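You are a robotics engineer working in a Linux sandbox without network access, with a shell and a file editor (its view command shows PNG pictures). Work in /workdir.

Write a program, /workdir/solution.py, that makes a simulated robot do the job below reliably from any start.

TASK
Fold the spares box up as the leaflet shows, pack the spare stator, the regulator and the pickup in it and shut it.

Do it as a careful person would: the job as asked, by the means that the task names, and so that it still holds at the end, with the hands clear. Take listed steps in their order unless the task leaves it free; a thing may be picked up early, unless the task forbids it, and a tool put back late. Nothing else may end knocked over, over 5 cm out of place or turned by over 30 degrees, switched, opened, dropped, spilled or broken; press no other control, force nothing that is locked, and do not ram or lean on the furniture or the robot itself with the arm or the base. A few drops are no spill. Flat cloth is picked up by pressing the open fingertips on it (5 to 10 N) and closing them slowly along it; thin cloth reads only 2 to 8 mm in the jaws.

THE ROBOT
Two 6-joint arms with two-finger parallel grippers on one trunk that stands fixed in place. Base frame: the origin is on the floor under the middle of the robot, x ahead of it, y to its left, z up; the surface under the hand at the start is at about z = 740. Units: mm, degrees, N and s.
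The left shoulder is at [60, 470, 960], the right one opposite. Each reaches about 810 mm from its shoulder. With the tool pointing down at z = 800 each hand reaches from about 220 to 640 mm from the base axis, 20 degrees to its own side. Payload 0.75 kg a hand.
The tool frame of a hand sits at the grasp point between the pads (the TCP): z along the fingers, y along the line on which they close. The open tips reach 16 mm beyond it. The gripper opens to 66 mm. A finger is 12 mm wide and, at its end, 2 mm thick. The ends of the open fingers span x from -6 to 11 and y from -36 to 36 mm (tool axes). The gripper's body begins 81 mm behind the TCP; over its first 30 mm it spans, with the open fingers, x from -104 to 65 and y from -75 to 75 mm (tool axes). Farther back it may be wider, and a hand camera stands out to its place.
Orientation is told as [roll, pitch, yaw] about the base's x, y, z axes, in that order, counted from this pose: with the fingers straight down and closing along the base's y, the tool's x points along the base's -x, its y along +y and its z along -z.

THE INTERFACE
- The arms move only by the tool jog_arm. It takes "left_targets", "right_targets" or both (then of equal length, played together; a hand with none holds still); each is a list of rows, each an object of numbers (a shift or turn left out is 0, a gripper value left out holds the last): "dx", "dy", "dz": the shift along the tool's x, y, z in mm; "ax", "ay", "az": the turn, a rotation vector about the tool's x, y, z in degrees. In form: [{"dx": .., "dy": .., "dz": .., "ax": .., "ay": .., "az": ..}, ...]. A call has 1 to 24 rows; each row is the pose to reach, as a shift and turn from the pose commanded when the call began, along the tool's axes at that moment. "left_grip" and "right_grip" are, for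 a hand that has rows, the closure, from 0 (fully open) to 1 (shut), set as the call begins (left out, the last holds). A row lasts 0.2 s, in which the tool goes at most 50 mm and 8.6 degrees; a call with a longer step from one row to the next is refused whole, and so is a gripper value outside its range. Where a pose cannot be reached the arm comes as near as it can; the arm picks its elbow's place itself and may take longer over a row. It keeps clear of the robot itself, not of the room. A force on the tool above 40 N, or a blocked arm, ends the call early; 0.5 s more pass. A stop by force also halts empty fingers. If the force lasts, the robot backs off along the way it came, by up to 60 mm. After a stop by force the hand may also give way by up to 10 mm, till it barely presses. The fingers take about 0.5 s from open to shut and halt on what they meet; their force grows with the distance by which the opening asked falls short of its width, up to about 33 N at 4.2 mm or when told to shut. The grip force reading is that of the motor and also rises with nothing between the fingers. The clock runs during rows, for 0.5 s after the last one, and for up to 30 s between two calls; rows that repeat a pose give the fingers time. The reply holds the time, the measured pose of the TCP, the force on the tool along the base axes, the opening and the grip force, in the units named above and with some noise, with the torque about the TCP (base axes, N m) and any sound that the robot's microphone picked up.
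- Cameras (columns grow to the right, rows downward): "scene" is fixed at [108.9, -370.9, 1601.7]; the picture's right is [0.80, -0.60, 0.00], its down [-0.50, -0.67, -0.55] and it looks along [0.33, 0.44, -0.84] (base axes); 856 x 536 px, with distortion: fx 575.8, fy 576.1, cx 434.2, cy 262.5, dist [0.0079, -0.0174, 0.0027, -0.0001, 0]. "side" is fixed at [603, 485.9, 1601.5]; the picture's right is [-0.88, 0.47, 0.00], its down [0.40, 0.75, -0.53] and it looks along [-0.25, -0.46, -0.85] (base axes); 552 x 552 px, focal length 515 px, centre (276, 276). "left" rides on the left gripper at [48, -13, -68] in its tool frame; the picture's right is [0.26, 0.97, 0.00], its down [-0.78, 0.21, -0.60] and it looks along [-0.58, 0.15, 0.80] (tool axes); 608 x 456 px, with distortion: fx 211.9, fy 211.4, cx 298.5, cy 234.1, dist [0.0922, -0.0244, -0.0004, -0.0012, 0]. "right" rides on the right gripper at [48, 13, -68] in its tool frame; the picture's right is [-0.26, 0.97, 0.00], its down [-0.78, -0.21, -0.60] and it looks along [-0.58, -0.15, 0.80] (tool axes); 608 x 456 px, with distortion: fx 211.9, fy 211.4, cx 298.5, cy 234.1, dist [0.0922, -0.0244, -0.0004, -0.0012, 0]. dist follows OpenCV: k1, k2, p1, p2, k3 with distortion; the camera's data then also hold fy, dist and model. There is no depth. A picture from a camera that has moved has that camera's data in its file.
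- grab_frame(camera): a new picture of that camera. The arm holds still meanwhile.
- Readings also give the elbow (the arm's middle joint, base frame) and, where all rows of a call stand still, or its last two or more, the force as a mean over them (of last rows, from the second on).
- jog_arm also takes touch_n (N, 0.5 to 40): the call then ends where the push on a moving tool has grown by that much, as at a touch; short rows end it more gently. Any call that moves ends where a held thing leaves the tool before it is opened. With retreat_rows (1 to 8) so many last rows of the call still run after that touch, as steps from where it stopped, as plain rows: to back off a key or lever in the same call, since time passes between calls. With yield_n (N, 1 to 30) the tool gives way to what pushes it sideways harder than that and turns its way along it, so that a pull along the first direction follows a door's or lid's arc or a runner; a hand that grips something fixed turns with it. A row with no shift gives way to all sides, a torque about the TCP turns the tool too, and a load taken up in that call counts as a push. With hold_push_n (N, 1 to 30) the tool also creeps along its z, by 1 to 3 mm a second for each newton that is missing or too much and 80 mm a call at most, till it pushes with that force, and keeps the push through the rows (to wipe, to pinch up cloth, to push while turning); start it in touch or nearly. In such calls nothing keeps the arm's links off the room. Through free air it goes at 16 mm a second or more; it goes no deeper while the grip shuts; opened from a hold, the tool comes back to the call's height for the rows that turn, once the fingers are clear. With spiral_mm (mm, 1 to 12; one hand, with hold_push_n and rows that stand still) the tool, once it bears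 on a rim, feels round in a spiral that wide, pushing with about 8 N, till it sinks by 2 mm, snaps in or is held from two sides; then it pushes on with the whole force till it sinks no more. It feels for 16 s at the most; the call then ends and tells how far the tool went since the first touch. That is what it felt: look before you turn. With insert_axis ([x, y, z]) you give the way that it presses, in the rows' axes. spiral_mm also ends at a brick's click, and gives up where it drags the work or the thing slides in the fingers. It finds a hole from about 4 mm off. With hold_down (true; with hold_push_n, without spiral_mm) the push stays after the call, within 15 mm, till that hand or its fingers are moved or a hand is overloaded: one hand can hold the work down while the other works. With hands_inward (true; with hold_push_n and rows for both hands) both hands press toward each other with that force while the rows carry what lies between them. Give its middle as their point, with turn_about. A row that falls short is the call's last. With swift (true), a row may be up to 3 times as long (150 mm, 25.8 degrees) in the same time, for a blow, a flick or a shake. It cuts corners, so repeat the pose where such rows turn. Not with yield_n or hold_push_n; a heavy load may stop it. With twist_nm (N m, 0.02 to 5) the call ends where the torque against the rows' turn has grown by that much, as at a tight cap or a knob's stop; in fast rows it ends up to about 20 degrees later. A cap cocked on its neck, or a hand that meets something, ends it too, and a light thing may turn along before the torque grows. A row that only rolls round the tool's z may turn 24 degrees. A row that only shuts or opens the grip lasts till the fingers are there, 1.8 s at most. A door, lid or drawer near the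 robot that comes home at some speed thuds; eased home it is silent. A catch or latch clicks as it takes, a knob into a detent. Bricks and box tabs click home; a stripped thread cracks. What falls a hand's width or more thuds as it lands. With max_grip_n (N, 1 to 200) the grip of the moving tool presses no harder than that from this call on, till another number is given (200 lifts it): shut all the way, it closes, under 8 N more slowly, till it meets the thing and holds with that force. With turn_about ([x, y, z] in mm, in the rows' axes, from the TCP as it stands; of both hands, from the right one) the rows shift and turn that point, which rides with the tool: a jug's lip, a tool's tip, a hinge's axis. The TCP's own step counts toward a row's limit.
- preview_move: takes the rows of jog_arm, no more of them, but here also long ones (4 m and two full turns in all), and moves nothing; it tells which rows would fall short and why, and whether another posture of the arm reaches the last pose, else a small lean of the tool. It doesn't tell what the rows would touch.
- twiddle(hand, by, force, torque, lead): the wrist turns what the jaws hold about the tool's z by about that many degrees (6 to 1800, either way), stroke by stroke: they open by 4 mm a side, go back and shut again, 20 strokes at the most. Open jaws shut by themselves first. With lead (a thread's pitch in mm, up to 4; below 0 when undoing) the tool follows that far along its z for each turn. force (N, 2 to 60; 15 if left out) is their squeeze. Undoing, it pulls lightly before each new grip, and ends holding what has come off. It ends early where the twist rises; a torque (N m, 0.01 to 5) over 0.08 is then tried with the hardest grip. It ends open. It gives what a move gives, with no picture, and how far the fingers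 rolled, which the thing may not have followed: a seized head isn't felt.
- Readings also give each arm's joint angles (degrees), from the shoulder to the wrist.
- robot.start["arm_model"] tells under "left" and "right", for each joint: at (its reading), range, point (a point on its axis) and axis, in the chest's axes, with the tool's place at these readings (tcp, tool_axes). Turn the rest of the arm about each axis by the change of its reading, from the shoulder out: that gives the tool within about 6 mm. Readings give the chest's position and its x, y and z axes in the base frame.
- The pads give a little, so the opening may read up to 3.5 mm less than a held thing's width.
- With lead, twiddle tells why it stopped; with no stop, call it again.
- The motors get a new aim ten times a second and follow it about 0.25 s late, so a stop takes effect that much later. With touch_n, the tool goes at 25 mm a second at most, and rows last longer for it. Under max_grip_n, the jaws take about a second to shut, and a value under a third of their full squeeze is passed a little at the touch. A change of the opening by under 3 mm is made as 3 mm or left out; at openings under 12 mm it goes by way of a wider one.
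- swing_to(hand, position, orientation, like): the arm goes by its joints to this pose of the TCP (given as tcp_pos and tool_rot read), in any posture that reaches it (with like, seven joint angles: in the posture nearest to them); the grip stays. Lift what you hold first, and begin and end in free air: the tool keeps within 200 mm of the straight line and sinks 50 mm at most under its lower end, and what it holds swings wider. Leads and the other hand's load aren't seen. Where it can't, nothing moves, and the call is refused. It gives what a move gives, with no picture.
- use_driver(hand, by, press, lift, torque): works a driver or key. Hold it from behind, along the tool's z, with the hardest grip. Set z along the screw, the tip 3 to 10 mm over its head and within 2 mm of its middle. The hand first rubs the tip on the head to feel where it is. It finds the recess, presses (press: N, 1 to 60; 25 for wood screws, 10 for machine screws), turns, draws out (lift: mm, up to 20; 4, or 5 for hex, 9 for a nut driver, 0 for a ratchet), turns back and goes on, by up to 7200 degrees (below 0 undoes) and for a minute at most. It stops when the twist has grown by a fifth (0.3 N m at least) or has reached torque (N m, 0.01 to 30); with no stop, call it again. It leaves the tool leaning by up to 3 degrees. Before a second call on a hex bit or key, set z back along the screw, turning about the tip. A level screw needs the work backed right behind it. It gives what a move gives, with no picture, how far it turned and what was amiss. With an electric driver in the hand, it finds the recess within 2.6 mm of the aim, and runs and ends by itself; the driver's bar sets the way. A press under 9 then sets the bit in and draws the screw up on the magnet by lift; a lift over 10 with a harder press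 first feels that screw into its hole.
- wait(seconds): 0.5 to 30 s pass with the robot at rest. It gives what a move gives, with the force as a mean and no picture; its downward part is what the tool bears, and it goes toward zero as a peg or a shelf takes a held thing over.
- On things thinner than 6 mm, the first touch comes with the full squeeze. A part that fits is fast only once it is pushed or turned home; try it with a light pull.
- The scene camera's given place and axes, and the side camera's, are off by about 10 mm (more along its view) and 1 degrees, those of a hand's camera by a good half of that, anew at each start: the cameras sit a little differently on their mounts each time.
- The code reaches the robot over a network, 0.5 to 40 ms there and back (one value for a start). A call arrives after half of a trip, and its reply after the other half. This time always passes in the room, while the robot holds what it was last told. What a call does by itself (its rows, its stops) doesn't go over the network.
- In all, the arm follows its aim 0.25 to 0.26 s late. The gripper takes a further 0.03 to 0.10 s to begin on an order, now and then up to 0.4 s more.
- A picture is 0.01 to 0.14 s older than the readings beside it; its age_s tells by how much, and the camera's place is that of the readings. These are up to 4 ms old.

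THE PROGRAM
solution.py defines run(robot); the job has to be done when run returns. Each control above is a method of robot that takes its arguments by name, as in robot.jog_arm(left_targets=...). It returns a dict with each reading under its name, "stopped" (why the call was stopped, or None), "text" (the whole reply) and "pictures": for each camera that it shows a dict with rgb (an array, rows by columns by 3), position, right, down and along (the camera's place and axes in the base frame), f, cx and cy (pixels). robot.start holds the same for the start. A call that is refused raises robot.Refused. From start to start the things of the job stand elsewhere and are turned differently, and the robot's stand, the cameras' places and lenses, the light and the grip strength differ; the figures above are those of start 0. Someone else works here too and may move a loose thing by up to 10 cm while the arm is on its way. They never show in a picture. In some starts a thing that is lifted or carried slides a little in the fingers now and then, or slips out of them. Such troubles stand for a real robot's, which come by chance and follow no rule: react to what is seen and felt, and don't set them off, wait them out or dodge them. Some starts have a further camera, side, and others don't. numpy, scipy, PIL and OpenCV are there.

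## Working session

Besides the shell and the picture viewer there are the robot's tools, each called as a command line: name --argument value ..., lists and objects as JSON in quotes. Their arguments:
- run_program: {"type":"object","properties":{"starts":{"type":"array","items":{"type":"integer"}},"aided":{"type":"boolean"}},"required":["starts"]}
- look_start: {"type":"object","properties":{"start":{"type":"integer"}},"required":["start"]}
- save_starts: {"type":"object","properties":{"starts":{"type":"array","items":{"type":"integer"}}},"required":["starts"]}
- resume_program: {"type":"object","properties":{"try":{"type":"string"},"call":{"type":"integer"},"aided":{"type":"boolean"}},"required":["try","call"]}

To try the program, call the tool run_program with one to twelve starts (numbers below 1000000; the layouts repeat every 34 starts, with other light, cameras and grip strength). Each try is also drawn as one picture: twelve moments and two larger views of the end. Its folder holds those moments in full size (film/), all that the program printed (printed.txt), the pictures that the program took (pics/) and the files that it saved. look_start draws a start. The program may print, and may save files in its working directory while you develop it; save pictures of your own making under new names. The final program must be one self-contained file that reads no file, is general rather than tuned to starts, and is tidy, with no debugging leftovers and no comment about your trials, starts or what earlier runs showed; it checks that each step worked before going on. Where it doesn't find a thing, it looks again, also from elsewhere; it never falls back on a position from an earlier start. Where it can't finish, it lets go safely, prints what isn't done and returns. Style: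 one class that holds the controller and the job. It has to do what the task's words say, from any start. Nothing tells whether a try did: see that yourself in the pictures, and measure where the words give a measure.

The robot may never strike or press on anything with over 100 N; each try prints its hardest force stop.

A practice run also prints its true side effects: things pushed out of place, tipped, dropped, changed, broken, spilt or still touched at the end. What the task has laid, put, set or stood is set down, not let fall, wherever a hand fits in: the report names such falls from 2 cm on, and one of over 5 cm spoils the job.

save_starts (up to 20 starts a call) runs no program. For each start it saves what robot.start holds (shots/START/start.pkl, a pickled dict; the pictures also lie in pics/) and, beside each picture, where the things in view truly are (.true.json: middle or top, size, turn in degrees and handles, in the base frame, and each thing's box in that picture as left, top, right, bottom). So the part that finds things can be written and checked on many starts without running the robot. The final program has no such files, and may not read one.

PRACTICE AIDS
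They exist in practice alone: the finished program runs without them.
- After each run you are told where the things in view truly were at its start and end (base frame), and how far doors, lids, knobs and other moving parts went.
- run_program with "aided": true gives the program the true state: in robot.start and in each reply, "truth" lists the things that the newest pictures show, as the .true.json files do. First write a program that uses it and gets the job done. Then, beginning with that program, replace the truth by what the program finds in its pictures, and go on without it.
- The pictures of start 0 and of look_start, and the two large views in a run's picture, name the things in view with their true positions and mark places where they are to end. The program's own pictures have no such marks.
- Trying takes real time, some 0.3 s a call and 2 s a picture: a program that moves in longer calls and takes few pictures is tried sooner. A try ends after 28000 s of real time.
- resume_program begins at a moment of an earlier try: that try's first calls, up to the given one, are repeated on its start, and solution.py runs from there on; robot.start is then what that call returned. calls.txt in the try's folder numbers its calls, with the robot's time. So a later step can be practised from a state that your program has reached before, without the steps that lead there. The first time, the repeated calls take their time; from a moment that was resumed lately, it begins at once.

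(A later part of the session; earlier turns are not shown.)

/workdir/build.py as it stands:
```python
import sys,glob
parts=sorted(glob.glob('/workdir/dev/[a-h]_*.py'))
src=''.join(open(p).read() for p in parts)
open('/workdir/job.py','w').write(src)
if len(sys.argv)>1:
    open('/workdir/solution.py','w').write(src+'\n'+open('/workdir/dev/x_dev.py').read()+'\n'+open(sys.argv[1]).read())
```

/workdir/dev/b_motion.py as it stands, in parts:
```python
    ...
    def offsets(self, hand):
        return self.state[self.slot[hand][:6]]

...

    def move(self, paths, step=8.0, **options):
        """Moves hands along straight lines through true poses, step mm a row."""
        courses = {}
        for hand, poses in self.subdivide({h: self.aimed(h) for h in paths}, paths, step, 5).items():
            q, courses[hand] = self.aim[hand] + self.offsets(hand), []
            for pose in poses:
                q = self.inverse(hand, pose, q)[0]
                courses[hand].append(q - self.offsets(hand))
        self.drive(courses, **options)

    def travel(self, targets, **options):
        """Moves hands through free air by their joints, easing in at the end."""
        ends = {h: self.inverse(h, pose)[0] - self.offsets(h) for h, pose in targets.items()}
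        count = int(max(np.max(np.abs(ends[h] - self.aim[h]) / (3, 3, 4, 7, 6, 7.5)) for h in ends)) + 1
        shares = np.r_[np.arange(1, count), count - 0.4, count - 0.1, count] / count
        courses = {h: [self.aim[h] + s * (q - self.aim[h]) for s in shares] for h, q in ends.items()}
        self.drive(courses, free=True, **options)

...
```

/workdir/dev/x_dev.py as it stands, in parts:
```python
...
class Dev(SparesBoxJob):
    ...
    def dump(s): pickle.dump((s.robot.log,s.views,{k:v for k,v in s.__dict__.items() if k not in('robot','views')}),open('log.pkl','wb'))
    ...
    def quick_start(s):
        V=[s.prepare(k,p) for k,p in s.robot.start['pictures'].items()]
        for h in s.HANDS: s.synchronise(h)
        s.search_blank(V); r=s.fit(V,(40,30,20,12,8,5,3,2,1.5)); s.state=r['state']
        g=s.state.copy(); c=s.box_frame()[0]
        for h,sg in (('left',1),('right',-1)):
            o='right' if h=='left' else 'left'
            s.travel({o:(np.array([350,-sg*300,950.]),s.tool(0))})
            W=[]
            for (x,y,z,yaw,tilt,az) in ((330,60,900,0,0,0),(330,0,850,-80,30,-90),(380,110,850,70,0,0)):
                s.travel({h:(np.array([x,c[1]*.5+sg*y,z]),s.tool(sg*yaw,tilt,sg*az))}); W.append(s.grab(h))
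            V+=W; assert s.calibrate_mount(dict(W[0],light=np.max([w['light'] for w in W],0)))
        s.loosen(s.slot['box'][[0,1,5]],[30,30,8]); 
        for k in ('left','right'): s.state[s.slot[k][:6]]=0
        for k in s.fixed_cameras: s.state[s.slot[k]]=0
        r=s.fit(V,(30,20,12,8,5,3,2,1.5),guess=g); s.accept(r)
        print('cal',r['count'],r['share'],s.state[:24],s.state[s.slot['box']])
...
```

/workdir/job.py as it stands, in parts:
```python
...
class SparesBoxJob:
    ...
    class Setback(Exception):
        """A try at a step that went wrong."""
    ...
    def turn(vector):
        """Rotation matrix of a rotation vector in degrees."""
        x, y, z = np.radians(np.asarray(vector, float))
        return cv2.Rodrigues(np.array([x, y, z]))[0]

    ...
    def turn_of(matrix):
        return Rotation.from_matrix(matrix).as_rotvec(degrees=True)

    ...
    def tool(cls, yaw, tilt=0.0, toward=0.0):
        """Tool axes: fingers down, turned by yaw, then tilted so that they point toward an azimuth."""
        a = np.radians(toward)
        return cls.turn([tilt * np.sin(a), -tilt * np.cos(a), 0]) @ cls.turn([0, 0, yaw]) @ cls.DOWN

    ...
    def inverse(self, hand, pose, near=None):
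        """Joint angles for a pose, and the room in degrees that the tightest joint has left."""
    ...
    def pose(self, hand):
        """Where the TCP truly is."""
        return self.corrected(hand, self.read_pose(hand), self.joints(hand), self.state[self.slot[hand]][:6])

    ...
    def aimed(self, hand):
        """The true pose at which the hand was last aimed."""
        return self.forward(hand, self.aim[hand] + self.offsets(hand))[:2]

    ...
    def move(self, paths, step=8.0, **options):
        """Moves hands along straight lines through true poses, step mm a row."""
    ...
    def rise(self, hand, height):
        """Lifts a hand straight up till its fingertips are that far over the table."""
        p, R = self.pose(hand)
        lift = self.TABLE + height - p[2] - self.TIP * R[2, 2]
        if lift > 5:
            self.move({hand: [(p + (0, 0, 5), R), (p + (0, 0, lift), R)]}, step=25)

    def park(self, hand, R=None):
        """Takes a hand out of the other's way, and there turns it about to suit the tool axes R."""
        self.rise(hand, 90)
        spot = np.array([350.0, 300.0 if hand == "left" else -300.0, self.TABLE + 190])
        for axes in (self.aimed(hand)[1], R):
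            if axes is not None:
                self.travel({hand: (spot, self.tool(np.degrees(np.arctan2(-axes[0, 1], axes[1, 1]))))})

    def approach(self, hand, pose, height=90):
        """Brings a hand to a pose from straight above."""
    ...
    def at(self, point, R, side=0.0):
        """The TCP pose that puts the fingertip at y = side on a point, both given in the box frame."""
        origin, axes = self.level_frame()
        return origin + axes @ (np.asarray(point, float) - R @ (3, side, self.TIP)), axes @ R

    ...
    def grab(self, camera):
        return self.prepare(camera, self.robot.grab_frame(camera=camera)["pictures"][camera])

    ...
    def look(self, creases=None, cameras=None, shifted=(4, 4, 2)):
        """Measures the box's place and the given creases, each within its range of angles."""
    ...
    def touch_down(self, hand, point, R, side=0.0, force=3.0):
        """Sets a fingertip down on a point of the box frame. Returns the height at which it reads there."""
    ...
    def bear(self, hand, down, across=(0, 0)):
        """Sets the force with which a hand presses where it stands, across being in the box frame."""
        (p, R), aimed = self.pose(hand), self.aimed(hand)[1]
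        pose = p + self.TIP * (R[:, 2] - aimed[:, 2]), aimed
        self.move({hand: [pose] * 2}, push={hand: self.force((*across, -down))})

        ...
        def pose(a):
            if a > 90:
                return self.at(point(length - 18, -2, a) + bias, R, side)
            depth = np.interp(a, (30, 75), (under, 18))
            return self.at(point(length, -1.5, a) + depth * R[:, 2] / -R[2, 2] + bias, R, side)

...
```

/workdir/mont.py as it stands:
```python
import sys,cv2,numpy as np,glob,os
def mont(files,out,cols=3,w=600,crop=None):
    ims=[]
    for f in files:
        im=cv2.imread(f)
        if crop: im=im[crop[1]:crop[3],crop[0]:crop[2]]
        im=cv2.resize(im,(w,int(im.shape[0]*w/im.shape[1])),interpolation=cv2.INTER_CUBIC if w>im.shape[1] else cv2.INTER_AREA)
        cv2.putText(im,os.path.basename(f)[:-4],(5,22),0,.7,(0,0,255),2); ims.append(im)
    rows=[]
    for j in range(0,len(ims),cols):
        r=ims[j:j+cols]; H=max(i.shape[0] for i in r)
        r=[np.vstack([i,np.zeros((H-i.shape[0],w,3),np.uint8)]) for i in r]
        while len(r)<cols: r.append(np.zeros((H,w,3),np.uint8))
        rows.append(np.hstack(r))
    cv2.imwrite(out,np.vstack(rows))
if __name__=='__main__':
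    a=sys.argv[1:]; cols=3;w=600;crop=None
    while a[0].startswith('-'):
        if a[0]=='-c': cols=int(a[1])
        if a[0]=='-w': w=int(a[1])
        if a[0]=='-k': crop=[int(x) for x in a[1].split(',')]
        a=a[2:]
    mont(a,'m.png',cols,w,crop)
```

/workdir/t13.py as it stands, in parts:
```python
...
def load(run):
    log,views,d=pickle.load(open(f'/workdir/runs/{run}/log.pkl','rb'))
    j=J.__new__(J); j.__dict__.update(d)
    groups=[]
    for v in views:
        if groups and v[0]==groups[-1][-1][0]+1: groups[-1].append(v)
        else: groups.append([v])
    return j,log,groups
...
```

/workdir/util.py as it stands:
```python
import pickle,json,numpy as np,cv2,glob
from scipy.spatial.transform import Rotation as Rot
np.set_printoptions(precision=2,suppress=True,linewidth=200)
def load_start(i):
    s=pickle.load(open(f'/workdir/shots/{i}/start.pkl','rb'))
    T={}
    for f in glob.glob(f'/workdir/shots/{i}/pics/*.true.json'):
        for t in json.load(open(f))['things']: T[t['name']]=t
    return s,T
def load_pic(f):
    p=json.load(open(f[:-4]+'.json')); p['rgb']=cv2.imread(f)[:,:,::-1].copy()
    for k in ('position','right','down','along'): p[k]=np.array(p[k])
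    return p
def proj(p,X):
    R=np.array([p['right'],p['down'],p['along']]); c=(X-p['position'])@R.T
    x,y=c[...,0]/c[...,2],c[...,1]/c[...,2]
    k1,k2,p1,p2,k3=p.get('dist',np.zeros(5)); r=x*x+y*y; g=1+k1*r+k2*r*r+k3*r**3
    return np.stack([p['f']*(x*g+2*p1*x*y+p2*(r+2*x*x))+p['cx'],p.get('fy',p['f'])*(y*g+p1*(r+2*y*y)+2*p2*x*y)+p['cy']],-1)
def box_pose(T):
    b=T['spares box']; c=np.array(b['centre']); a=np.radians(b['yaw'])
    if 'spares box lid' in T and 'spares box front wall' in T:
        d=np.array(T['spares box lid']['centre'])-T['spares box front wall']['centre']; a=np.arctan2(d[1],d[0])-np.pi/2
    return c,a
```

View /workdir/runs/020_start5/film.png

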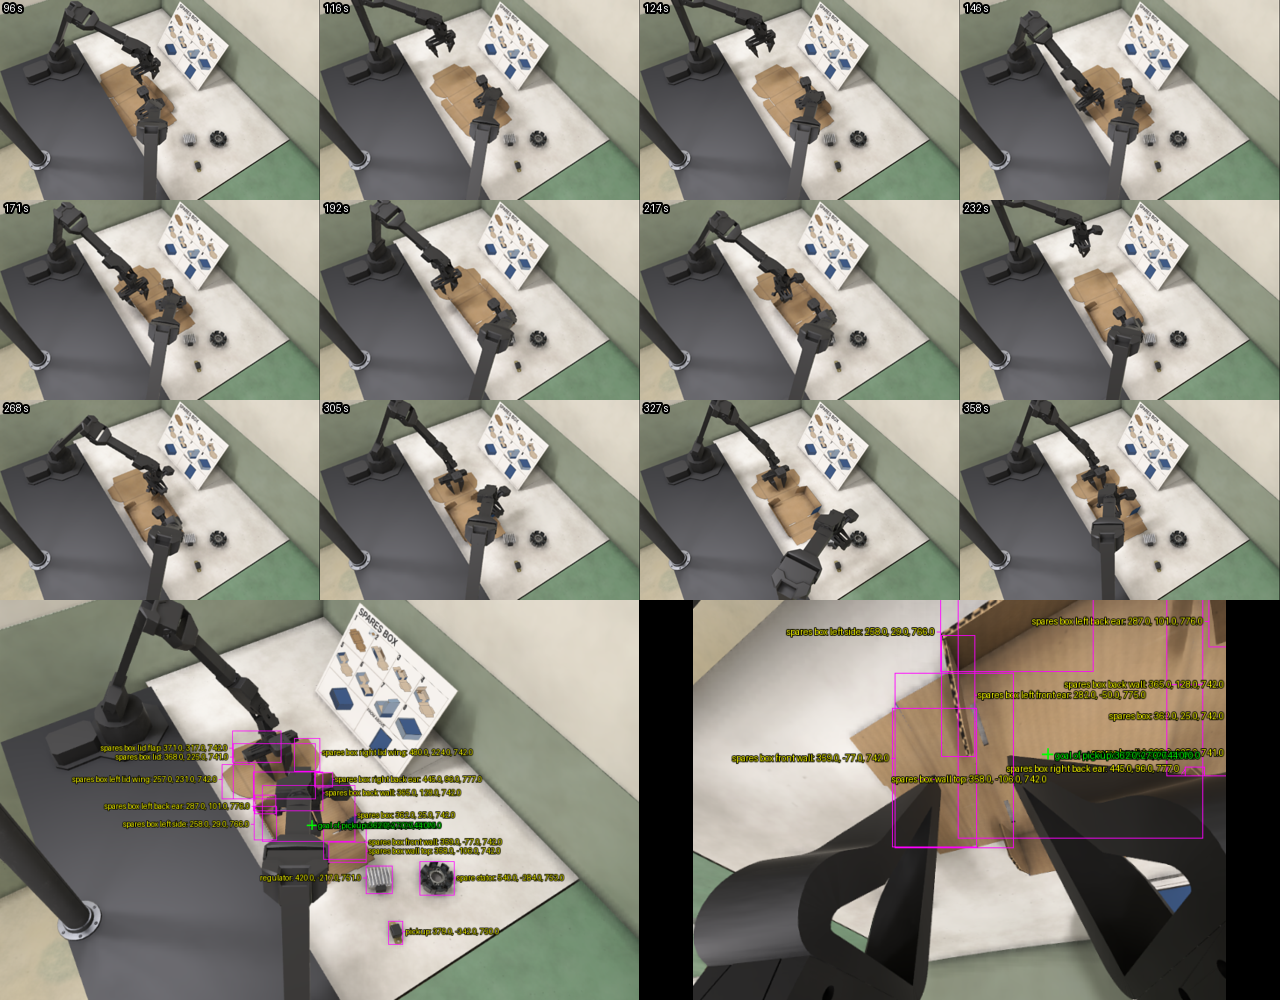

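```bash
cd /workdir && cat > t15.py <<'E'
import sys,pickle,numpy as np
np.set_printoptions(precision=1,suppress=True,linewidth=220)
log,views,d=pickle.load(open(f'/workdir/runs/{sys.argv[1]}/log.pkl','rb'))
h=sys.argv[2]; a,b=map(int,sys.argv[3:5])
for n,name,kw,r,cmd in log:
    if a<=n<=b and h+'_targets' in kw:
        print(n,len(kw[h+'_targets']),np.array(r[h+'_tcp_pos']),np.array(r[h+'_tool_rot']),'F',np.array(r[h+'_contact_force']),'T',r[h+'_torque'],r[h+'_width'])
E
python3 t15.py 020_start5 right 74 108; python3 t15.py 020_start5 right 178 200;  python3 t15.py 020_start5 left 228 256
```

```text
74 1 [350.8  92.5 775.8] [ -2.6 -28.2  98.7] F [-3.9 -3.7  1.2] T [-0.01, 0.05, 0.01] 65.9
75 1 [351.9  95.  776.7] [ -2.9 -29.   98.5] F [-0.4  0.2  1.5] T [-0.06, 0.04, 0.0] 65.9
76 1 [349.5  93.7 775.3] [ -2.4 -28.4  98.7] F [-1.5 -3.3  0.1] T [0.06, 0.01, -0.01] 65.9
77 3 [350.4  93.3 764.1] [ -2.7 -28.   98.9] F [-2.4 -5.3  5.9] T [-0.11, 0.07, 0.0] 65.9
78 2 [349.7  91.8 764.1] [ -3.  -27.6  99. ] F [1.2 3.1 9.9] T [0.1, 0.36, -0.16] 65.4
79 2 [349.6  90.6 764.1] [ -2.8 -27.6  99.2] F [2.4 3.3 4.7] T [0.04, 0.09, -0.05] 65.8
80 13 [422.2  36.2 763.2] [ -2.8 -26.6  91.2] F [-4.9 -2.5  7.5] T [-0.07, 0.16, 0.03] 65.9
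81 2 [427.4  37.4 763.1] [ -2.9 -26.9  90.9] F [-7.1 -4.8 13.1] T [-0.01, 0.32, 0.13] 65.9
82 1 [430.9  34.6 763.3] [ -2.7 -27.   89.8] F [1.6 5.  4.3] T [-0.05, 0.15, -0.01] 65.9
83 4 [432.5  31.3 763.8] [ -3.1 -27.1  88.2] F [3.6 4.4 4.7] T [0.04, 0.19, -0.04] 65.8
88 2 [431.1  29.6 763.6] [ -3.2 -27.1  88.4] F [4.3 6.1 4.6] T [0.03, 0.19, -0.11] 65.8
89 2 [430.8  19.3 763.9] [ -3.3 -26.7  84.9] F [3.1 4.9 5.6] T [0.09, 0.25, -0.04] 65.9
90 1 [431.7  19.2 763.2] [ -2.9 -26.4  84.3] F [-6.8 -5.9 12.8] T [0.04, 0.47, 0.13] 65.9
91 1 [434.4  20.1 763.4] [ -2.8 -26.3  84.3] F [-6.6 -4.9 12.4] T [0.0, 0.44, 0.06] 65.9
92 3 [434.   19.6 763.8] [ -3.2 -27.   83. ] F [3.3 4.3 5.6] T [0.05, 0.26, -0.01] 65.9
97 2 [433.7  19.1 763.9] [ -3.3 -27.   83. ] F [4.  5.1 5.2] T [0.06, 0.24, -0.04] 65.8
98 2 [432.8  15.  764.2] [ -2.9 -26.9  75.4] F [2.9 3.8 5. ] T [0.09, 0.27, 0.0] 65.9
99 1 [432.9  14.9 763.8] [ -2.7 -26.7  75.1] F [-5.8 -5.6 13.3] T [0.09, 0.51, 0.12] 65.9
100 1 [434.3  15.  763.8] [ -2.7 -26.8  75.2] F [-4.9 -3.9 14.4] T [0.19, 0.77, 0.25] 65.9
101 4 [434.8  12.8 764.6] [ -3.2 -27.   73.7] F [4.2 4.1 4.7] T [0.07, 0.19, -0.06] 65.8
106 2 [433.6  10.9 764.1] [ -2.8 -26.9  73.4] F [4.4 5.1 8.1] T [0.17, 0.23, -0.14] 65.8
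107 2 [430.1   8.2 763.6] [ -2.5 -26.6  73.4] F [ 8.1  6.6 20.3] T [0.3, 0.47, -0.12] 65.3
178 2 [ 402.1 -111.9  761. ] [ -2.6 -27.   98.2] F [4.4 3.1 5.6] T [-0.01, 0.09, 0.04] 65.4
179 10 [ 332.1 -121.1  761.8] [ -3.  -26.9  93.9] F [3.4 0.8 4.7] T [0.04, 0.21, -0.02] 65.4
180 1 [ 326.4 -117.4  761.8] [ -2.9 -26.8  94.2] F [ 2.5 -0.5  4.5] T [0.01, 0.18, 0.09] 65.4
181 2 [ 324.2 -118.6  761.3] [ -2.6 -26.8  94.9] F [2.6 2.9 2.2] T [0.08, 0.05, -0.14] 65.8
186 2 [ 323.7 -119.5  761.7] [ -2.7 -26.8  94.6] F [2.6 2.6 4.1] T [-0.01, 0.12, -0.03] 65.8
187 1 [ 322.8 -118.1  761.4] [ -2.9 -26.4  97.8] F [ 0.6 -3.5 10.7] T [-0.01, 0.22, -0.08] 65.4
188 2 [ 322.9 -118.   761.2] [ -2.5 -26.4  98. ] F [-1.9 -1.5  9.9] T [-0.01, 0.06, -0.15] 65.4
193 2 [ 323.  -117.9  761.2] [ -2.5 -26.4  98. ] F [-1.6 -3.6 12.9] T [-0.04, 0.13, -0.11] 65.6
194 1 [ 323.1 -115.5  761. ] [ -2.4 -26.1 100.5] F [-1.5 -4.2 12.4] T [-0.04, 0.21, -0.18] 65.9
195 1 [ 322.7 -114.2  761.3] [ -2.6 -26.3 101.6] F [-0.5 -4.1 11.9] T [-0.11, 0.07, -0.14] 65.8
196 2 [ 322.8 -114.   761.3] [ -2.5 -26.1 102. ] F [-2.5 -0.9 10.2] T [0.0, 0.06, -0.25] 65.8
228 8 [344.  170.5 847.5] [ -1.9 -28.9 -92. ] F [0.3 0.8 1.5] T [0.04, 0.06, -0.01] 36.0
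229 2 [343.1 169.7 818.4] [ -1.9 -28.9 -92. ] F [-0.1 -0.5  0.9] T [-0.01, 0.08, -0.03] 36.0
230 6 [343.5 167.  775.7] [ -2.  -29.3 -91.4] F [0.7 0.9 1.6] T [0.01, 0.04, -0.01] 36.0
231 3 [343.5 165.6 765.3] [ -1.8 -29.7 -92.4] F [-2.8  3.7 10.4] T [0.09, 0.13, -0.06] 36.0
232 2 [343.7 165.1 765.2] [ -1.3 -29.2 -93. ] F [-1.3  0.1 12.5] T [-0.04, 0.16, 0.04] 36.2
251 2 [344.2 165.2 765.1] [ -1.3 -29.2 -93.1] F [-3.2  3.9 14.7] T [0.13, 0.16, -0.13] 36.2
252 4 [361.2 173.4 765.2] [ -1.8 -29.4 -93.3] F [-5.7 -1.6 12. ] T [-0.08, 0.09, 0.02] 36.3
253 2 [370.4 179.2 765. ] [ -1.7 -29.2 -92. ] F [-5.9 -2.4 14.7] T [-0.03, 0.12, -0.08] 36.3
254 3 [370.7 180.8 765.2] [ -1.1 -28.8 -89.7] F [ 2.9 -0.7  5.6] T [0.0, 0.16, -0.01] 35.8
```

```bash
cd /workdir && cut -c1-220 runs/016_start33/printed.txt | head -30; cat dev/e4.py; cat t12.py
```

```text
-90 0 742 left hand would fall short: row 9, 10, 11, 12, 13, 14, 15, 16, 17, 18, 19, 20, 21, 22, 23 (row 9: the arm would meet the robot's body; short by 4.0 mm and 0.0 degrees; no clear posture reaches the last pose fro
-90 10 742 left hand would fall short: row 8, 9, 10, 11, 12, 13, 14, 15, 16, 17, 18, 19, 20, 21, 22, 23 (row 8: the arm would meet the robot's body; short by 11.0 mm and 0.0 degrees; no clear posture reaches the last pos
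-90 0 760 left hand would fall short: row 11, 12, 13, 14, 15, 16, 17, 18, 19, 20, 21, 22, 23 (row 11: the arm would meet the robot's body; short by 9.0 mm and 0.0 degrees; no clear posture reaches the last pose from here
-90 0 780 left hand would fall short: row 11, 12, 13, 14, 15, 16, 17, 18, 19, 20, 21, 22, 23 (row 11: the arm would meet the robot's body; short by 6.0 mm and 0.0 degrees; no clear posture reaches the last pose from here
0 0 742 left hand would fall short: row 11, 12, 13, 14, 15, 16, 17, 18, 19, 20, 21, 22, 23 (row 11: the arm would meet the robot's body; short by 8.0 mm and 0.0 degrees; no clear posture reaches the last pose from here)
-180 0 742 left hand would fall short: row 14, 15, 16, 17, 18, 19, 20, 21, 22, 23 (row 14: the arm would meet the robot's body; short by 6.0 mm and 0.0 degrees; no clear posture reaches the last pose from here)
def run(robot):
    j=Dev(robot)
    for h in j.HANDS: j.synchronise(h)
    j.travel({'right':(np.array([350,-350,900.]),j.tool(0))})
    def prev(P):
        p0,R0=j.command['left']
        rows=[dict(zip(("dx","dy","dz","ax","ay","az"),np.r_[R0.T@(p-p0),j.turn_of(R0.T@R)].tolist())) for p,R in P]
        return robot.preview_move(left_targets=rows)['text']
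    for yaw,tilt,z in ((-90,0,742),(-90,10,742),(-90,0,760),(-90,0,780),(0,0,742),(-180,0,742)):
        R=j.tool(yaw,tilt,0)
        j.travel({'left':(np.array([350,100,900.]),R)})
        t=prev([(np.array([x,100,z])-16*R[:,2],R) for x in np.arange(330,100,-10)])
        print(yaw,tilt,z,t[:420].replace('\n',' '))
    j.travel({'left':(np.array([400,100,830.]),j.tool(-180,20,180))}); j.grab('left')
    j.travel({'left':(np.array([330,200,950.]),j.tool(-180,0,180))}); j.grab('left')
    j.dump()
from util import *
import job
class R: pass
ims=[]
xs,ys=np.arange(100,900,2.5),np.arange(-600,700,2.5)
for i in range(34):
    s,T=load_start(i); c,a=box_pose(T)
    r=R(); r.start=s; j=job.SparesBoxJob(r)
    if i==0: print(list(T))
    print(i,c[:2].astype(int),int(np.degrees(a)),*[np.array(T[k]['centre'][:2]).astype(int) if k in T else None for k in ('spare stator','regulator','pickup')])
    v=j.prepare('side',s['pictures']['side']); px=j.table_map(v,xs,ys).astype(np.float32)
    im=cv2.remap(v['rgb'][...,::-1].copy(),px[...,0],px[...,1],cv2.INTER_LINEAR).transpose(1,0,2)[::-1,::-1].copy()
    for x in (200,400,600): y=int((900-x)/2.5); cv2.line(im,(0,y),(520,y),(0,0,255),1)
    cv2.line(im,(280,0),(280,320),(0,0,255),1); cv2.putText(im,str(i),(5,25),0,.9,(0,0,255),2)
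    ims.append(cv2.resize(im,(360,222),interpolation=cv2.INTER_AREA))
ims+=[0*ims[0]]
cv2.imwrite('m.png',np.vstack([np.hstack(ims[k:k+5]) for k in range(0,35,5)]))
```

```bash
cd /workdir && python3 t12.py >/dev/null
```

```text
(no output)
```

View /workdir/m.png

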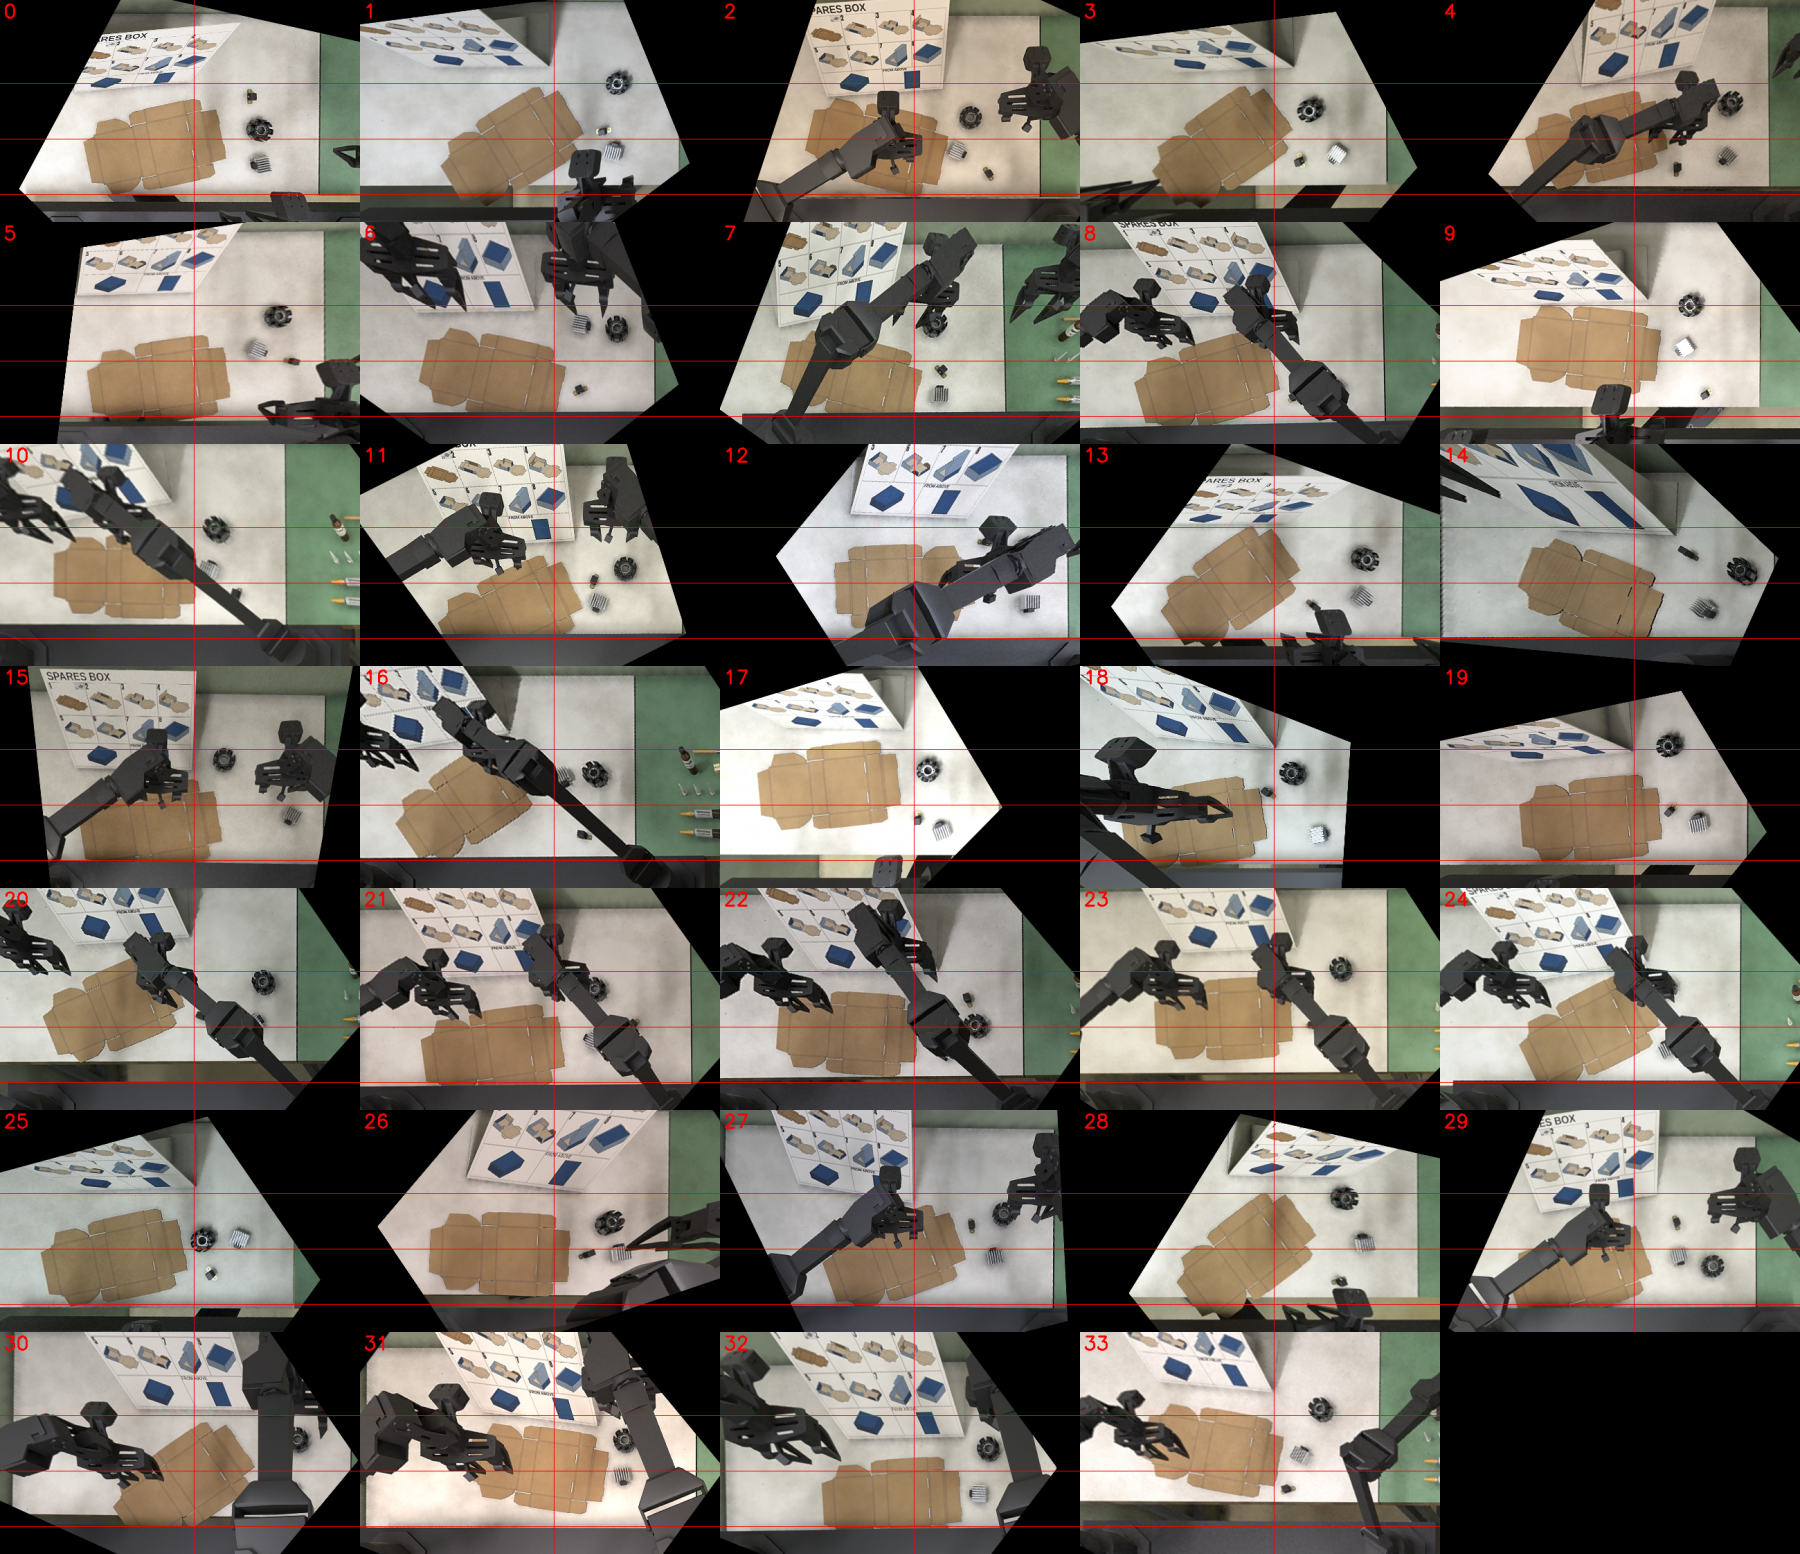

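```bash
cd /workdir && cat > dev/e7.py <<'E'
def run(robot):
    j=Dev(robot)
    try:
        j.quick_start(); j.park('right'); j.park('left')
        def tb():
            j.grab('scene'); j.grab('left'); b=j.robot.truth['spares box']; return np.array([*b['centre'][:2],b['yaw']])
        for tilt,v in ((0,0),(28,0),(0,-105)):
            j.look(shifted=(20,20,10))
            R=j.tool(-90,tilt,-90)
            j.approach('left',j.at((0,v,60),R)); j.touch_down('left',(0,v,5),R)
            for F,d,tw in ((4,(-60,0),0),(10,(0,60),0),(20,(0,-60),0),(10,(60,0),0),(10,(-50,0),-10),(20,(50,0),10),(20,(0,0),-10)):
                j.bear('left',F); b0=tb(); p0,R0=j.pose('left'); A=j.aimed('left')
                j.move({'left':[(A[0]+(*d,0),j.turn([0,0,tw])@A[1])]},push={'left':(0,0,-F)})
                b1=tb(); p1,R1=j.pose('left')
                c0=p0[:2]+16*R0[:2,2]; c1=p1[:2]+16*R1[:2,2]
                rel=lambda c,b:j.turn([0,0,-b[2]])[:2,:2]@(c-b[:2])
                print(tilt,v,F,d,tw,'hand',c1-c0,round(j.turn_of(R1@R0.T)[2],1),'box',b1-b0,'slip',rel(c1,b1)-rel(c0,b0),'F',j.reading['left_contact_force'])
            j.rise('left',90); j.state[j.slot['box'][[0,1,5]]]=tb()
    finally: j.dump()
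E
python3 build.py dev/e7.py
```

```text
(no output)
```

run_program --starts '[17]' --aided true

```text
start 17: the program crashed; ended at 47 s after 19 calls; force stops 0; side effects: none; picture: runs/021_start17/film.png
truly, at the start (base frame, mm): spares box middle [483.0, 232.0, 741.0], turned 6.0 degrees; spare stator middle [539.0, -62.0, 753.0], turned 159.0 degrees; spares box inside top [483.0, 234.0, 743.0], turned 6.0 degrees; regulator middle [327.0, -107.0, 751.0], turned 111.0 degrees; pickup middle [362.0, -26.0, 750.0], turned -175.0 degrees; spares box left front ear middle [373.0, 117.0, 741.0], turned to -0.0 degrees (shut 90.0, open 0.0); spares box inner wall middle [501.0, 74.0, 741.0], turned to -0.0 degrees (shut 90.0, open 0.0); spares box left side middle [362.0, 219.0, 741.0], turned to 0.0 degrees (shut 90.0, open 0.0); spares box wall top middle [498.0, 102.0, 741.0], turned to -0.0 degrees (shut 90.0, open 0.0); spares box front wall middle [494.0, 131.0, 741.0], turned to -0.0 degrees (shut 90.0, open 0.0); spares box left back ear middle [351.0, 320.0, 741.0], turned to 0.0 degrees (shut 90.0, open 0.0); spares box back wall middle [472.0, 334.0, 741.0], turned to -0.0 degrees (shut 90.0, open 0.0); spares box left lid wing middle [351.0, 421.0, 741.0], turned to 0.0 degrees (shut 90.0, open 0.0); spares box right front ear middle [616.0, 144.0, 741.0], turned to -0.0 degrees (shut 90.0, open 0.0); spares box lid middle [462.0, 430.0, 741.0], turned to 0.0 degrees (shut 90.0, open 0.0); spares box right side middle [605.0, 246.0, 741.0], turned to 0.0 degrees (shut 90.0, open 0.0)
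truly, at the end (base frame, mm): spares box middle [483.0, 232.0, 741.0], turned 6.0 degrees; spare stator middle [539.0, -62.0, 753.0], turned 159.0 degrees; spares box inside top [483.0, 234.0, 743.0], turned 6.0 degrees; regulator middle [327.0, -107.0, 751.0], turned 111.0 degrees; pickup middle [362.0, -26.0, 750.0], turned -175.0 degrees; spares box left front ear middle [373.0, 117.0, 741.0], turned to -0.0 degrees (shut 90.0, open 0.0); spares box inner wall middle [501.0, 74.0, 741.0], turned to -0.0 degrees (shut 90.0, open 0.0); spares box wall top middle [498.0, 102.0, 741.0], turned to -0.0 degrees (shut 90.0, open 0.0); spares box front wall middle [494.0, 131.0, 741.0], turned to -0.0 degrees (shut 90.0, open 0.0); spares box left back ear middle [351.0, 320.0, 741.0], turned to 0.0 degrees (shut 90.0, open 0.0); spares box left side middle [362.0, 219.0, 741.0], turned to 0.0 degrees (shut 90.0, open 0.0); spares box back wall middle [472.0, 334.0, 741.0], turned to -0.0 degrees (shut 90.0, open 0.0); spares box left lid wing middle [351.0, 421.0, 741.0], turned to 0.0 degrees (shut 90.0, open 0.0); spares box lid middle [462.0, 430.0, 741.0], turned to 0.0 degrees (shut 90.0, open 0.0); spares box right front ear middle [616.0, 144.0, 741.0], turned to -0.0 degrees (shut 90.0, open 0.0); spares box right back ear middle [594.0, 347.0, 741.0], turned to 0.0 degrees (shut 90.0, open 0.0)
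truly, parts that move: spares box left front ear turns from 90 (shut) to 0 (open) degrees: -0 at the start, -0 to -0 on the way, -0 at the end; spares box inner wall turns from 90 (shut) to 0 (open) degrees: -0 at the start, -0 to -0 on the way, -0 at the end; spares box left side turns from 90 (shut) to 0 (open) degrees: 0 at the start, 0 to 0 on the way, 0 at the end; spares box wall top turns from 90 (shut) to 0 (open) degrees: -0 at the start, -0 to -0 on the way, -0 at the end; spares box front wall turns from 90 (shut) to 0 (open) degrees: -0 at the start, -0 to -0 on the way, -0 at the end; spares box left back ear turns from 90 (shut) to 0 (open) degrees: 0 at the start, 0 to 0 on the way, 0 at the end; spares box back wall turns from 90 (shut) to 0 (open) degrees: -0 at the start, -0 to -0 on the way, -0 at the end; spares box left lid wing turns from 90 (shut) to 0 (open) degrees: 0 at the start, 0 to 0 on the way, 0 at the end
cal 1857.0 0.9183976261127597 [-0.2  0.2 -0.2 -0.4  1.2 -2.3 -0.6  3.4  1.8 -0.2  0.3  0.3  0.6 -0.1  0.1 -1.2  0.  -2.8  8.6 -2.5 -9.   0.3  0.1 -0.2] [481.9 232.6 740.   -0.    0.    6.4]
   # 19 ['stops so far: 1', 'stopped in row 20 (right hand): the arm was blocked; the commanded pose is now the measured one']
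Traceback (most recent call last):
  File "solution.py", line 934, in run
    j.quick_start(); j.park('right'); j.park('left')
                     ~~~~~~^^^^^^^^^
  File "solution.py", line 268, in park
    self.travel({hand: (spot, self.tool(np.degrees(np.arctan2(-axes[0, 1], axes[1, 1]))))})
    ~~~~~~~~~~~^^^^^^^^^^^^^^^^^^^^^^^^^^^^^^^^^^^^^^^^^^^^^^^^^^^^^^^^^^^^^^^^^^^^^^^^^^^^
  File "solution.py", line 253, in travel
    self.drive(courses, free=True, **options)
    ~~~~~~~~~~^^^^^^^^^^^^^^^^^^^^^^^^^^^^^^^
  File "solution.py", line 929, in drive
    return super().drive(courses,*a,**k)
           ~~~~~~~~~~~~~^^^^^^^^^^^^^^^^
  File "solution.py", line 214, in drive
    self.send({hand: poses[first:first + 24] for hand, poses in rows.items()}, **options)
    ~~~~~~~~~^^^^^^^^^^^^^^^^^^^^^^^^^^^^^^^^^^^^^^^^^^^^^^^^^^^^^^^^^^^^^^^^^^^^^^^^^^^^
  File "solution.py", line 196, in send
    raise self.Setback(reply["stopped"] or "a pose was out of reach")
<run_path>.SparesBoxJob.Setback: stopped in row 20 (right hand): the arm was blocked; the commanded pose is now the measured one
```

```bash
cd /workdir && python3 - <<'E'
import pickle,numpy as np
np.set_printoptions(precision=1,suppress=True,linewidth=220)
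log,views,d=pickle.load(open('runs/021_start17/log.pkl','rb'))
for n,name,kw,r,cmd in log[-9:]:
    print(n,name,[ (k,len(v)) for k,v in kw.items() if 'targets' in k],r.get('right_tcp_pos'),r.get('right_tool_rot'),r.get('right_joint angles'),r.get('left_tcp_pos'),r.get('right_contact_force'))
print(d['links']['right']['limits'])
E
python3 mont.py -c 2 -w 700 runs/021_start17/film/10*.png runs/021_start17/film/11*.png
```

```text
11 jog_arm [('left_targets', 13)] [351.1, -304.2, 938.0] [-0.2, 1.2, -3.7] [29.4, 1.0, 0.0, 112.9, 0.5, 67.3, 32.8] [354.1, 293.1, 952.0] [2.1, 0.9, 0.8]
12 jog_arm [('right_targets', 24)] [351.4, 41.7, 902.1] [0.3, 0.2, -3.4] [60.2, 63.1, 0.0, 15.5, 0.4, 101.3, 63.6] [353.9, 294.1, 951.9] [-1.5, -2.3, 1.5]
13 jog_arm [('right_targets', 4)] [332.0, 55.1, 889.0] [0.0, 0.3, -3.5] [62.5, 65.8, 0.0, 12.7, 0.3, 101.7, 66.1] [353.8, 294.2, 951.9] [1.1, -1.6, 0.8]
14 grab_frame [] None None None None None
15 jog_arm [('right_targets', 15)] [344.2, 125.5, 898.6] [5.6, -21.9, 75.2] [61.3, 71.5, 0.0, 2.1, 10.6, 86.4, -13.8] [353.6, 294.6, 951.9] [2.0, 5.0, 2.4]
16 grab_frame [] None None None None None
17 jog_arm [('right_targets', 24)] [392.4, 9.5, 883.3] [-2.7, -0.2, -73.0] [54.7, 71.6, 0.0, 2.1, 1.6, 108.6, 128.2] [353.4, 295.0, 952.1] [2.4, 4.0, 1.3]
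18 grab_frame [] None None None None None
19 jog_arm [('right_targets', 20)] [393.3, 9.0, 883.4] [-2.6, -0.2, -73.1] [54.7, 71.7, 0.0, 1.9, 1.5, 108.6, 128.2] [353.9, 295.1, 952.3] [1.1, 2.3, -0.1]
[[-175.  175.]
 [-104.   70.]
 [   2.  178.]
 [-175.  175.]
 [-105.  126.]
 [-175.  175.]]
```

View /workdir/m.png

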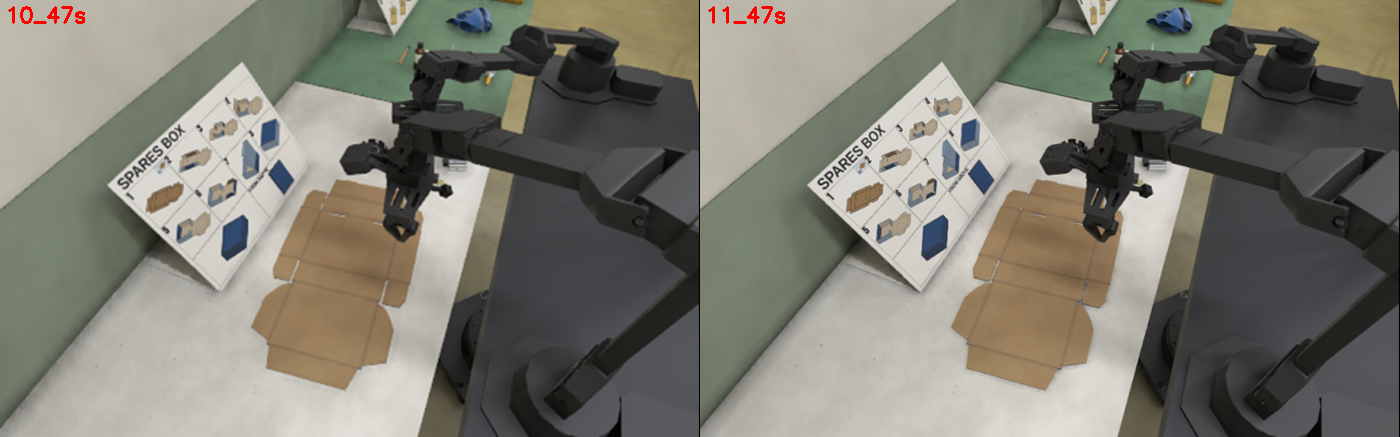

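```bash
cd /workdir && python3 - <<'E'
s=open('dev/b_motion.py').read()
s=s.replace('''                q = self.inverse(hand, pose, q)[0]
''','''                q = self.solve(hand, pose, q)
''')
s=s.replace("ends = {h: self.inverse(h, pose)[0] - self.offsets(h) for h, pose in targets.items()}","ends = {h: self.solve(h, pose) - self.offsets(h) for h, pose in targets.items()}")
s=s.replace('''    def move(self, paths''','''    def solve(self, hand, pose, near=None):
        q, room = self.inverse(hand, pose, near)
        if room < 0:
            raise self.Setback(f"the {hand} arm can't reach {np.round(pose[0])}")
        return q

    def move(self, paths''')
open('dev/b_motion.py','w').write(s)
s=open('dev/x_dev.py').read()
s=s.replace("np.array([x,c[1]*.5+sg*y,z])","np.array([x,sg*y,z])")
open('dev/x_dev.py','w').write(s)
E
python3 build.py dev/e7.py
```

```text
(no output)
```

run_program --starts '[17]' --aided true

```text
start 17: the program crashed; ended at 60 s after 44 calls; force stops 1, the hardest at 40 N; side effects: kit box is still touched; picture: runs/022_start17/film.png
truly, at the start (base frame, mm): spares box middle [483.0, 232.0, 741.0], turned 6.0 degrees; spare stator middle [539.0, -62.0, 753.0], turned 159.0 degrees; spares box inside top [483.0, 234.0, 743.0], turned 6.0 degrees; regulator middle [327.0, -107.0, 751.0], turned 111.0 degrees; pickup middle [362.0, -26.0, 750.0], turned -175.0 degrees; spares box left front ear middle [373.0, 117.0, 741.0], turned to -0.0 degrees (shut 90.0, open 0.0); spares box inner wall middle [501.0, 74.0, 741.0], turned to -0.0 degrees (shut 90.0, open 0.0); spares box left side middle [362.0, 219.0, 741.0], turned to 0.0 degrees (shut 90.0, open 0.0); spares box wall top middle [498.0, 102.0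, 741.0], turned to -0.0 degrees (shut 90.0, open 0.0); spares box front wall middle [494.0, 131.0, 741.0], turned to -0.0 degrees (shut 90.0, open 0.0); spares box left back ear middle [351.0, 320.0, 741.0], turned to 0.0 degrees (shut 90.0, open 0.0); spares box back wall middle [472.0, 334.0, 741.0], turned to -0.0 degrees (shut 90.0, open 0.0); spares box left lid wing middle [351.0, 421.0, 741.0], turned to 0.0 degrees (shut 90.0, open 0.0); spares box right front ear middle [616.0, 144.0, 741.0], turned to -0.0 degrees (shut 90.0, open 0.0); spares box lid middle [462.0, 430.0, 741.0], turned to 0.0 degrees (shut 90.0, open 0.0); spares box right side middle [605.0, 246.0, 741.0], turned to 0.0 degrees (shut 90.0, open 0.0)
truly, at the end (base frame, mm): spares box middle [452.0, 279.0, 741.0], turned 3.0 degrees; spare stator middle [539.0, -62.0, 753.0], turned 159.0 degrees; spares box inside top [452.0, 281.0, 743.0], turned 3.0 degrees; regulator middle [327.0, -107.0, 751.0], turned 111.0 degrees; pickup middle [362.0, -26.0, 750.0], turned -175.0 degrees; spares box left side middle [330.0, 273.0, 742.0], turned to 0.1 degrees (shut 90.0, open 0.0); spares box back wall middle [447.0, 381.0, 741.0], turned to -0.0 degrees (shut 90.0, open 0.0); spares box front wall middle [457.0, 177.0, 742.0], turned to 0.1 degrees (shut 90.0, open 0.0); spares box wall top middle [458.0, 148.0, 742.0], turned to 0.0 degrees (shut 90.0, open 0.0); spares box left back ear middle [325.0, 375.0, 742.0], turned to 0.2 degrees (shut 90.0, open 0.0); spares box left front ear middle [335.0, 171.0, 742.0], turned to 0.0 degrees (shut 90.0, open 0.0); spares box right side middle [574.0, 285.0, 742.0], turned to 0.2 degrees (shut 90.0, open 0.0); spares box inner wall middle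 [459.0, 120.0, 742.0], turned to 0.0 degrees (shut 90.0, open 0.0); spares box right back ear middle [569.0, 386.0, 742.0], turned to 0.2 degrees (shut 90.0, open 0.0); spares box right front ear middle [579.0, 182.0, 742.0], turned to 0.0 degrees (shut 90.0, open 0.0); spares box lid middle [443.0, 478.0, 741.0], turned to -0.0 degrees (shut 90.0, open 0.0)
truly, parts that move: spares box left front ear turns from 90 (shut) to 0 (open) degrees: -0 at the start, -0 to -0 on the way, 0 at the end; spares box inner wall turns from 90 (shut) to 0 (open) degrees: -0 at the start, -0 to -0 on the way, 0 at the end; spares box left side turns from 90 (shut) to 0 (open) degrees: 0 at the start, 0 to 0.1 on the way, 0.1 at the end; spares box wall top turns from 90 (shut) to 0 (open) degrees: -0 at the start, -0 to -0 on the way, 0 at the end; spares box front wall turns from 90 (shut) to 0 (open) degrees: -0 at the start, -0 to 0.1 on the way, 0.1 at the end; spares box left back ear turns from 90 (shut) to 0 (open) degrees: 0 at the start, 0 to 0.2 on the way, 0.2 at the end; spares box back wall turns from 90 (shut) to 0 (open) degrees: -0 at the start, -0 to -0 on the way, -0 at the end; spares box left lid wing turns from 90 (shut) to 0 (open) degrees: 0 at the start, 0 to 0 on the way, 0 at the end
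cal 1738.0 0.9104243059193295 [-0.4 -0.1  0.3 -0.4  1.  -2.6 -0.5  3.1  1.5 -0.3  0.3  0.3  0.5 -0.3  0.5 -1.  -0.5 -2.9  8.7 -2.3 -9.   0.3  0.2 -0.1] [482.8 234.2 740.   -0.    0.    6.3]
L 24 902 0.95 [481.5 233.8   6.4] [483.0, 232.0] 6.0 
0 0 4 (-60, 0) 0 hand [-58.6   0.2] -0.0 box [-32.   0.  -2.] slip [-26.6   1.9] F [3.9, -1.8, -0.4]
0 0 10 (0, 60) 0 hand [-3.  53.3] -0.8 box [-2. 50. -1.] slip [-0.9  2.9] F [1.3, -5.1, 6.7]
   # 44 ['stops so far: 1, the hardest at 40 N', 'stopped in row 5 (left hand): the force on the tool passed its limit at 40 N (the readings are from after the stop); the commanded pose is now the measured one']
Traceback (most recent call last):
  File "solution.py", line 949, in run
    j.move({'left':[(A[0]+(*d,0),j.turn([0,0,tw])@A[1])]},push={'left':(0,0,-F)})
    ~~~~~~^^^^^^^^^^^^^^^^^^^^^^^^^^^^^^^^^^^^^^^^^^^^^^^^^^^^^^^^^^^^^^^^^^^^^^^
  File "solution.py", line 251, in move
    self.drive(courses, **options)
    ~~~~~~~~~~^^^^^^^^^^^^^^^^^^^^
  File "solution.py", line 935, in drive
    return super().drive(courses,*a,**k)
           ~~~~~~~~~~~~~^^^^^^^^^^^^^^^^
  File "solution.py", line 214, in drive
    self.send({hand: poses[first:first + 24] for hand, poses in rows.items()}, **options)
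    ~~~~~~~~~^^^^^^^^^^^^^^^^^^^^^^^^^^^^^^^^^^^^^^^^^^^^^^^^^^^^^^^^^^^^^^^^^^^^^^^^^^^^
  File "solution.py", line 196, in send
    raise self.Setback(reply["stopped"] or "a pose was out of reach")
<run_path>.SparesBoxJob.Setback: stopped in row 5 (left hand): the force on the tool passed its limit at 40 N (the readings are from after the stop); the commanded pose is now the measured one
```

```bash
cd /workdir && sed -i 's/for F,d,tw in .*/for F,d,tw in ((10,(-60,0),0),(13,(0,-60),0),(10,(60,0),0),(10,(0,60),0),(13,(-50,0),-8),(13,(50,0),8),(13,(0,0),-8)):/' dev/e7.py && python3 build.py dev/e7.py
```

```text
(no output)
```

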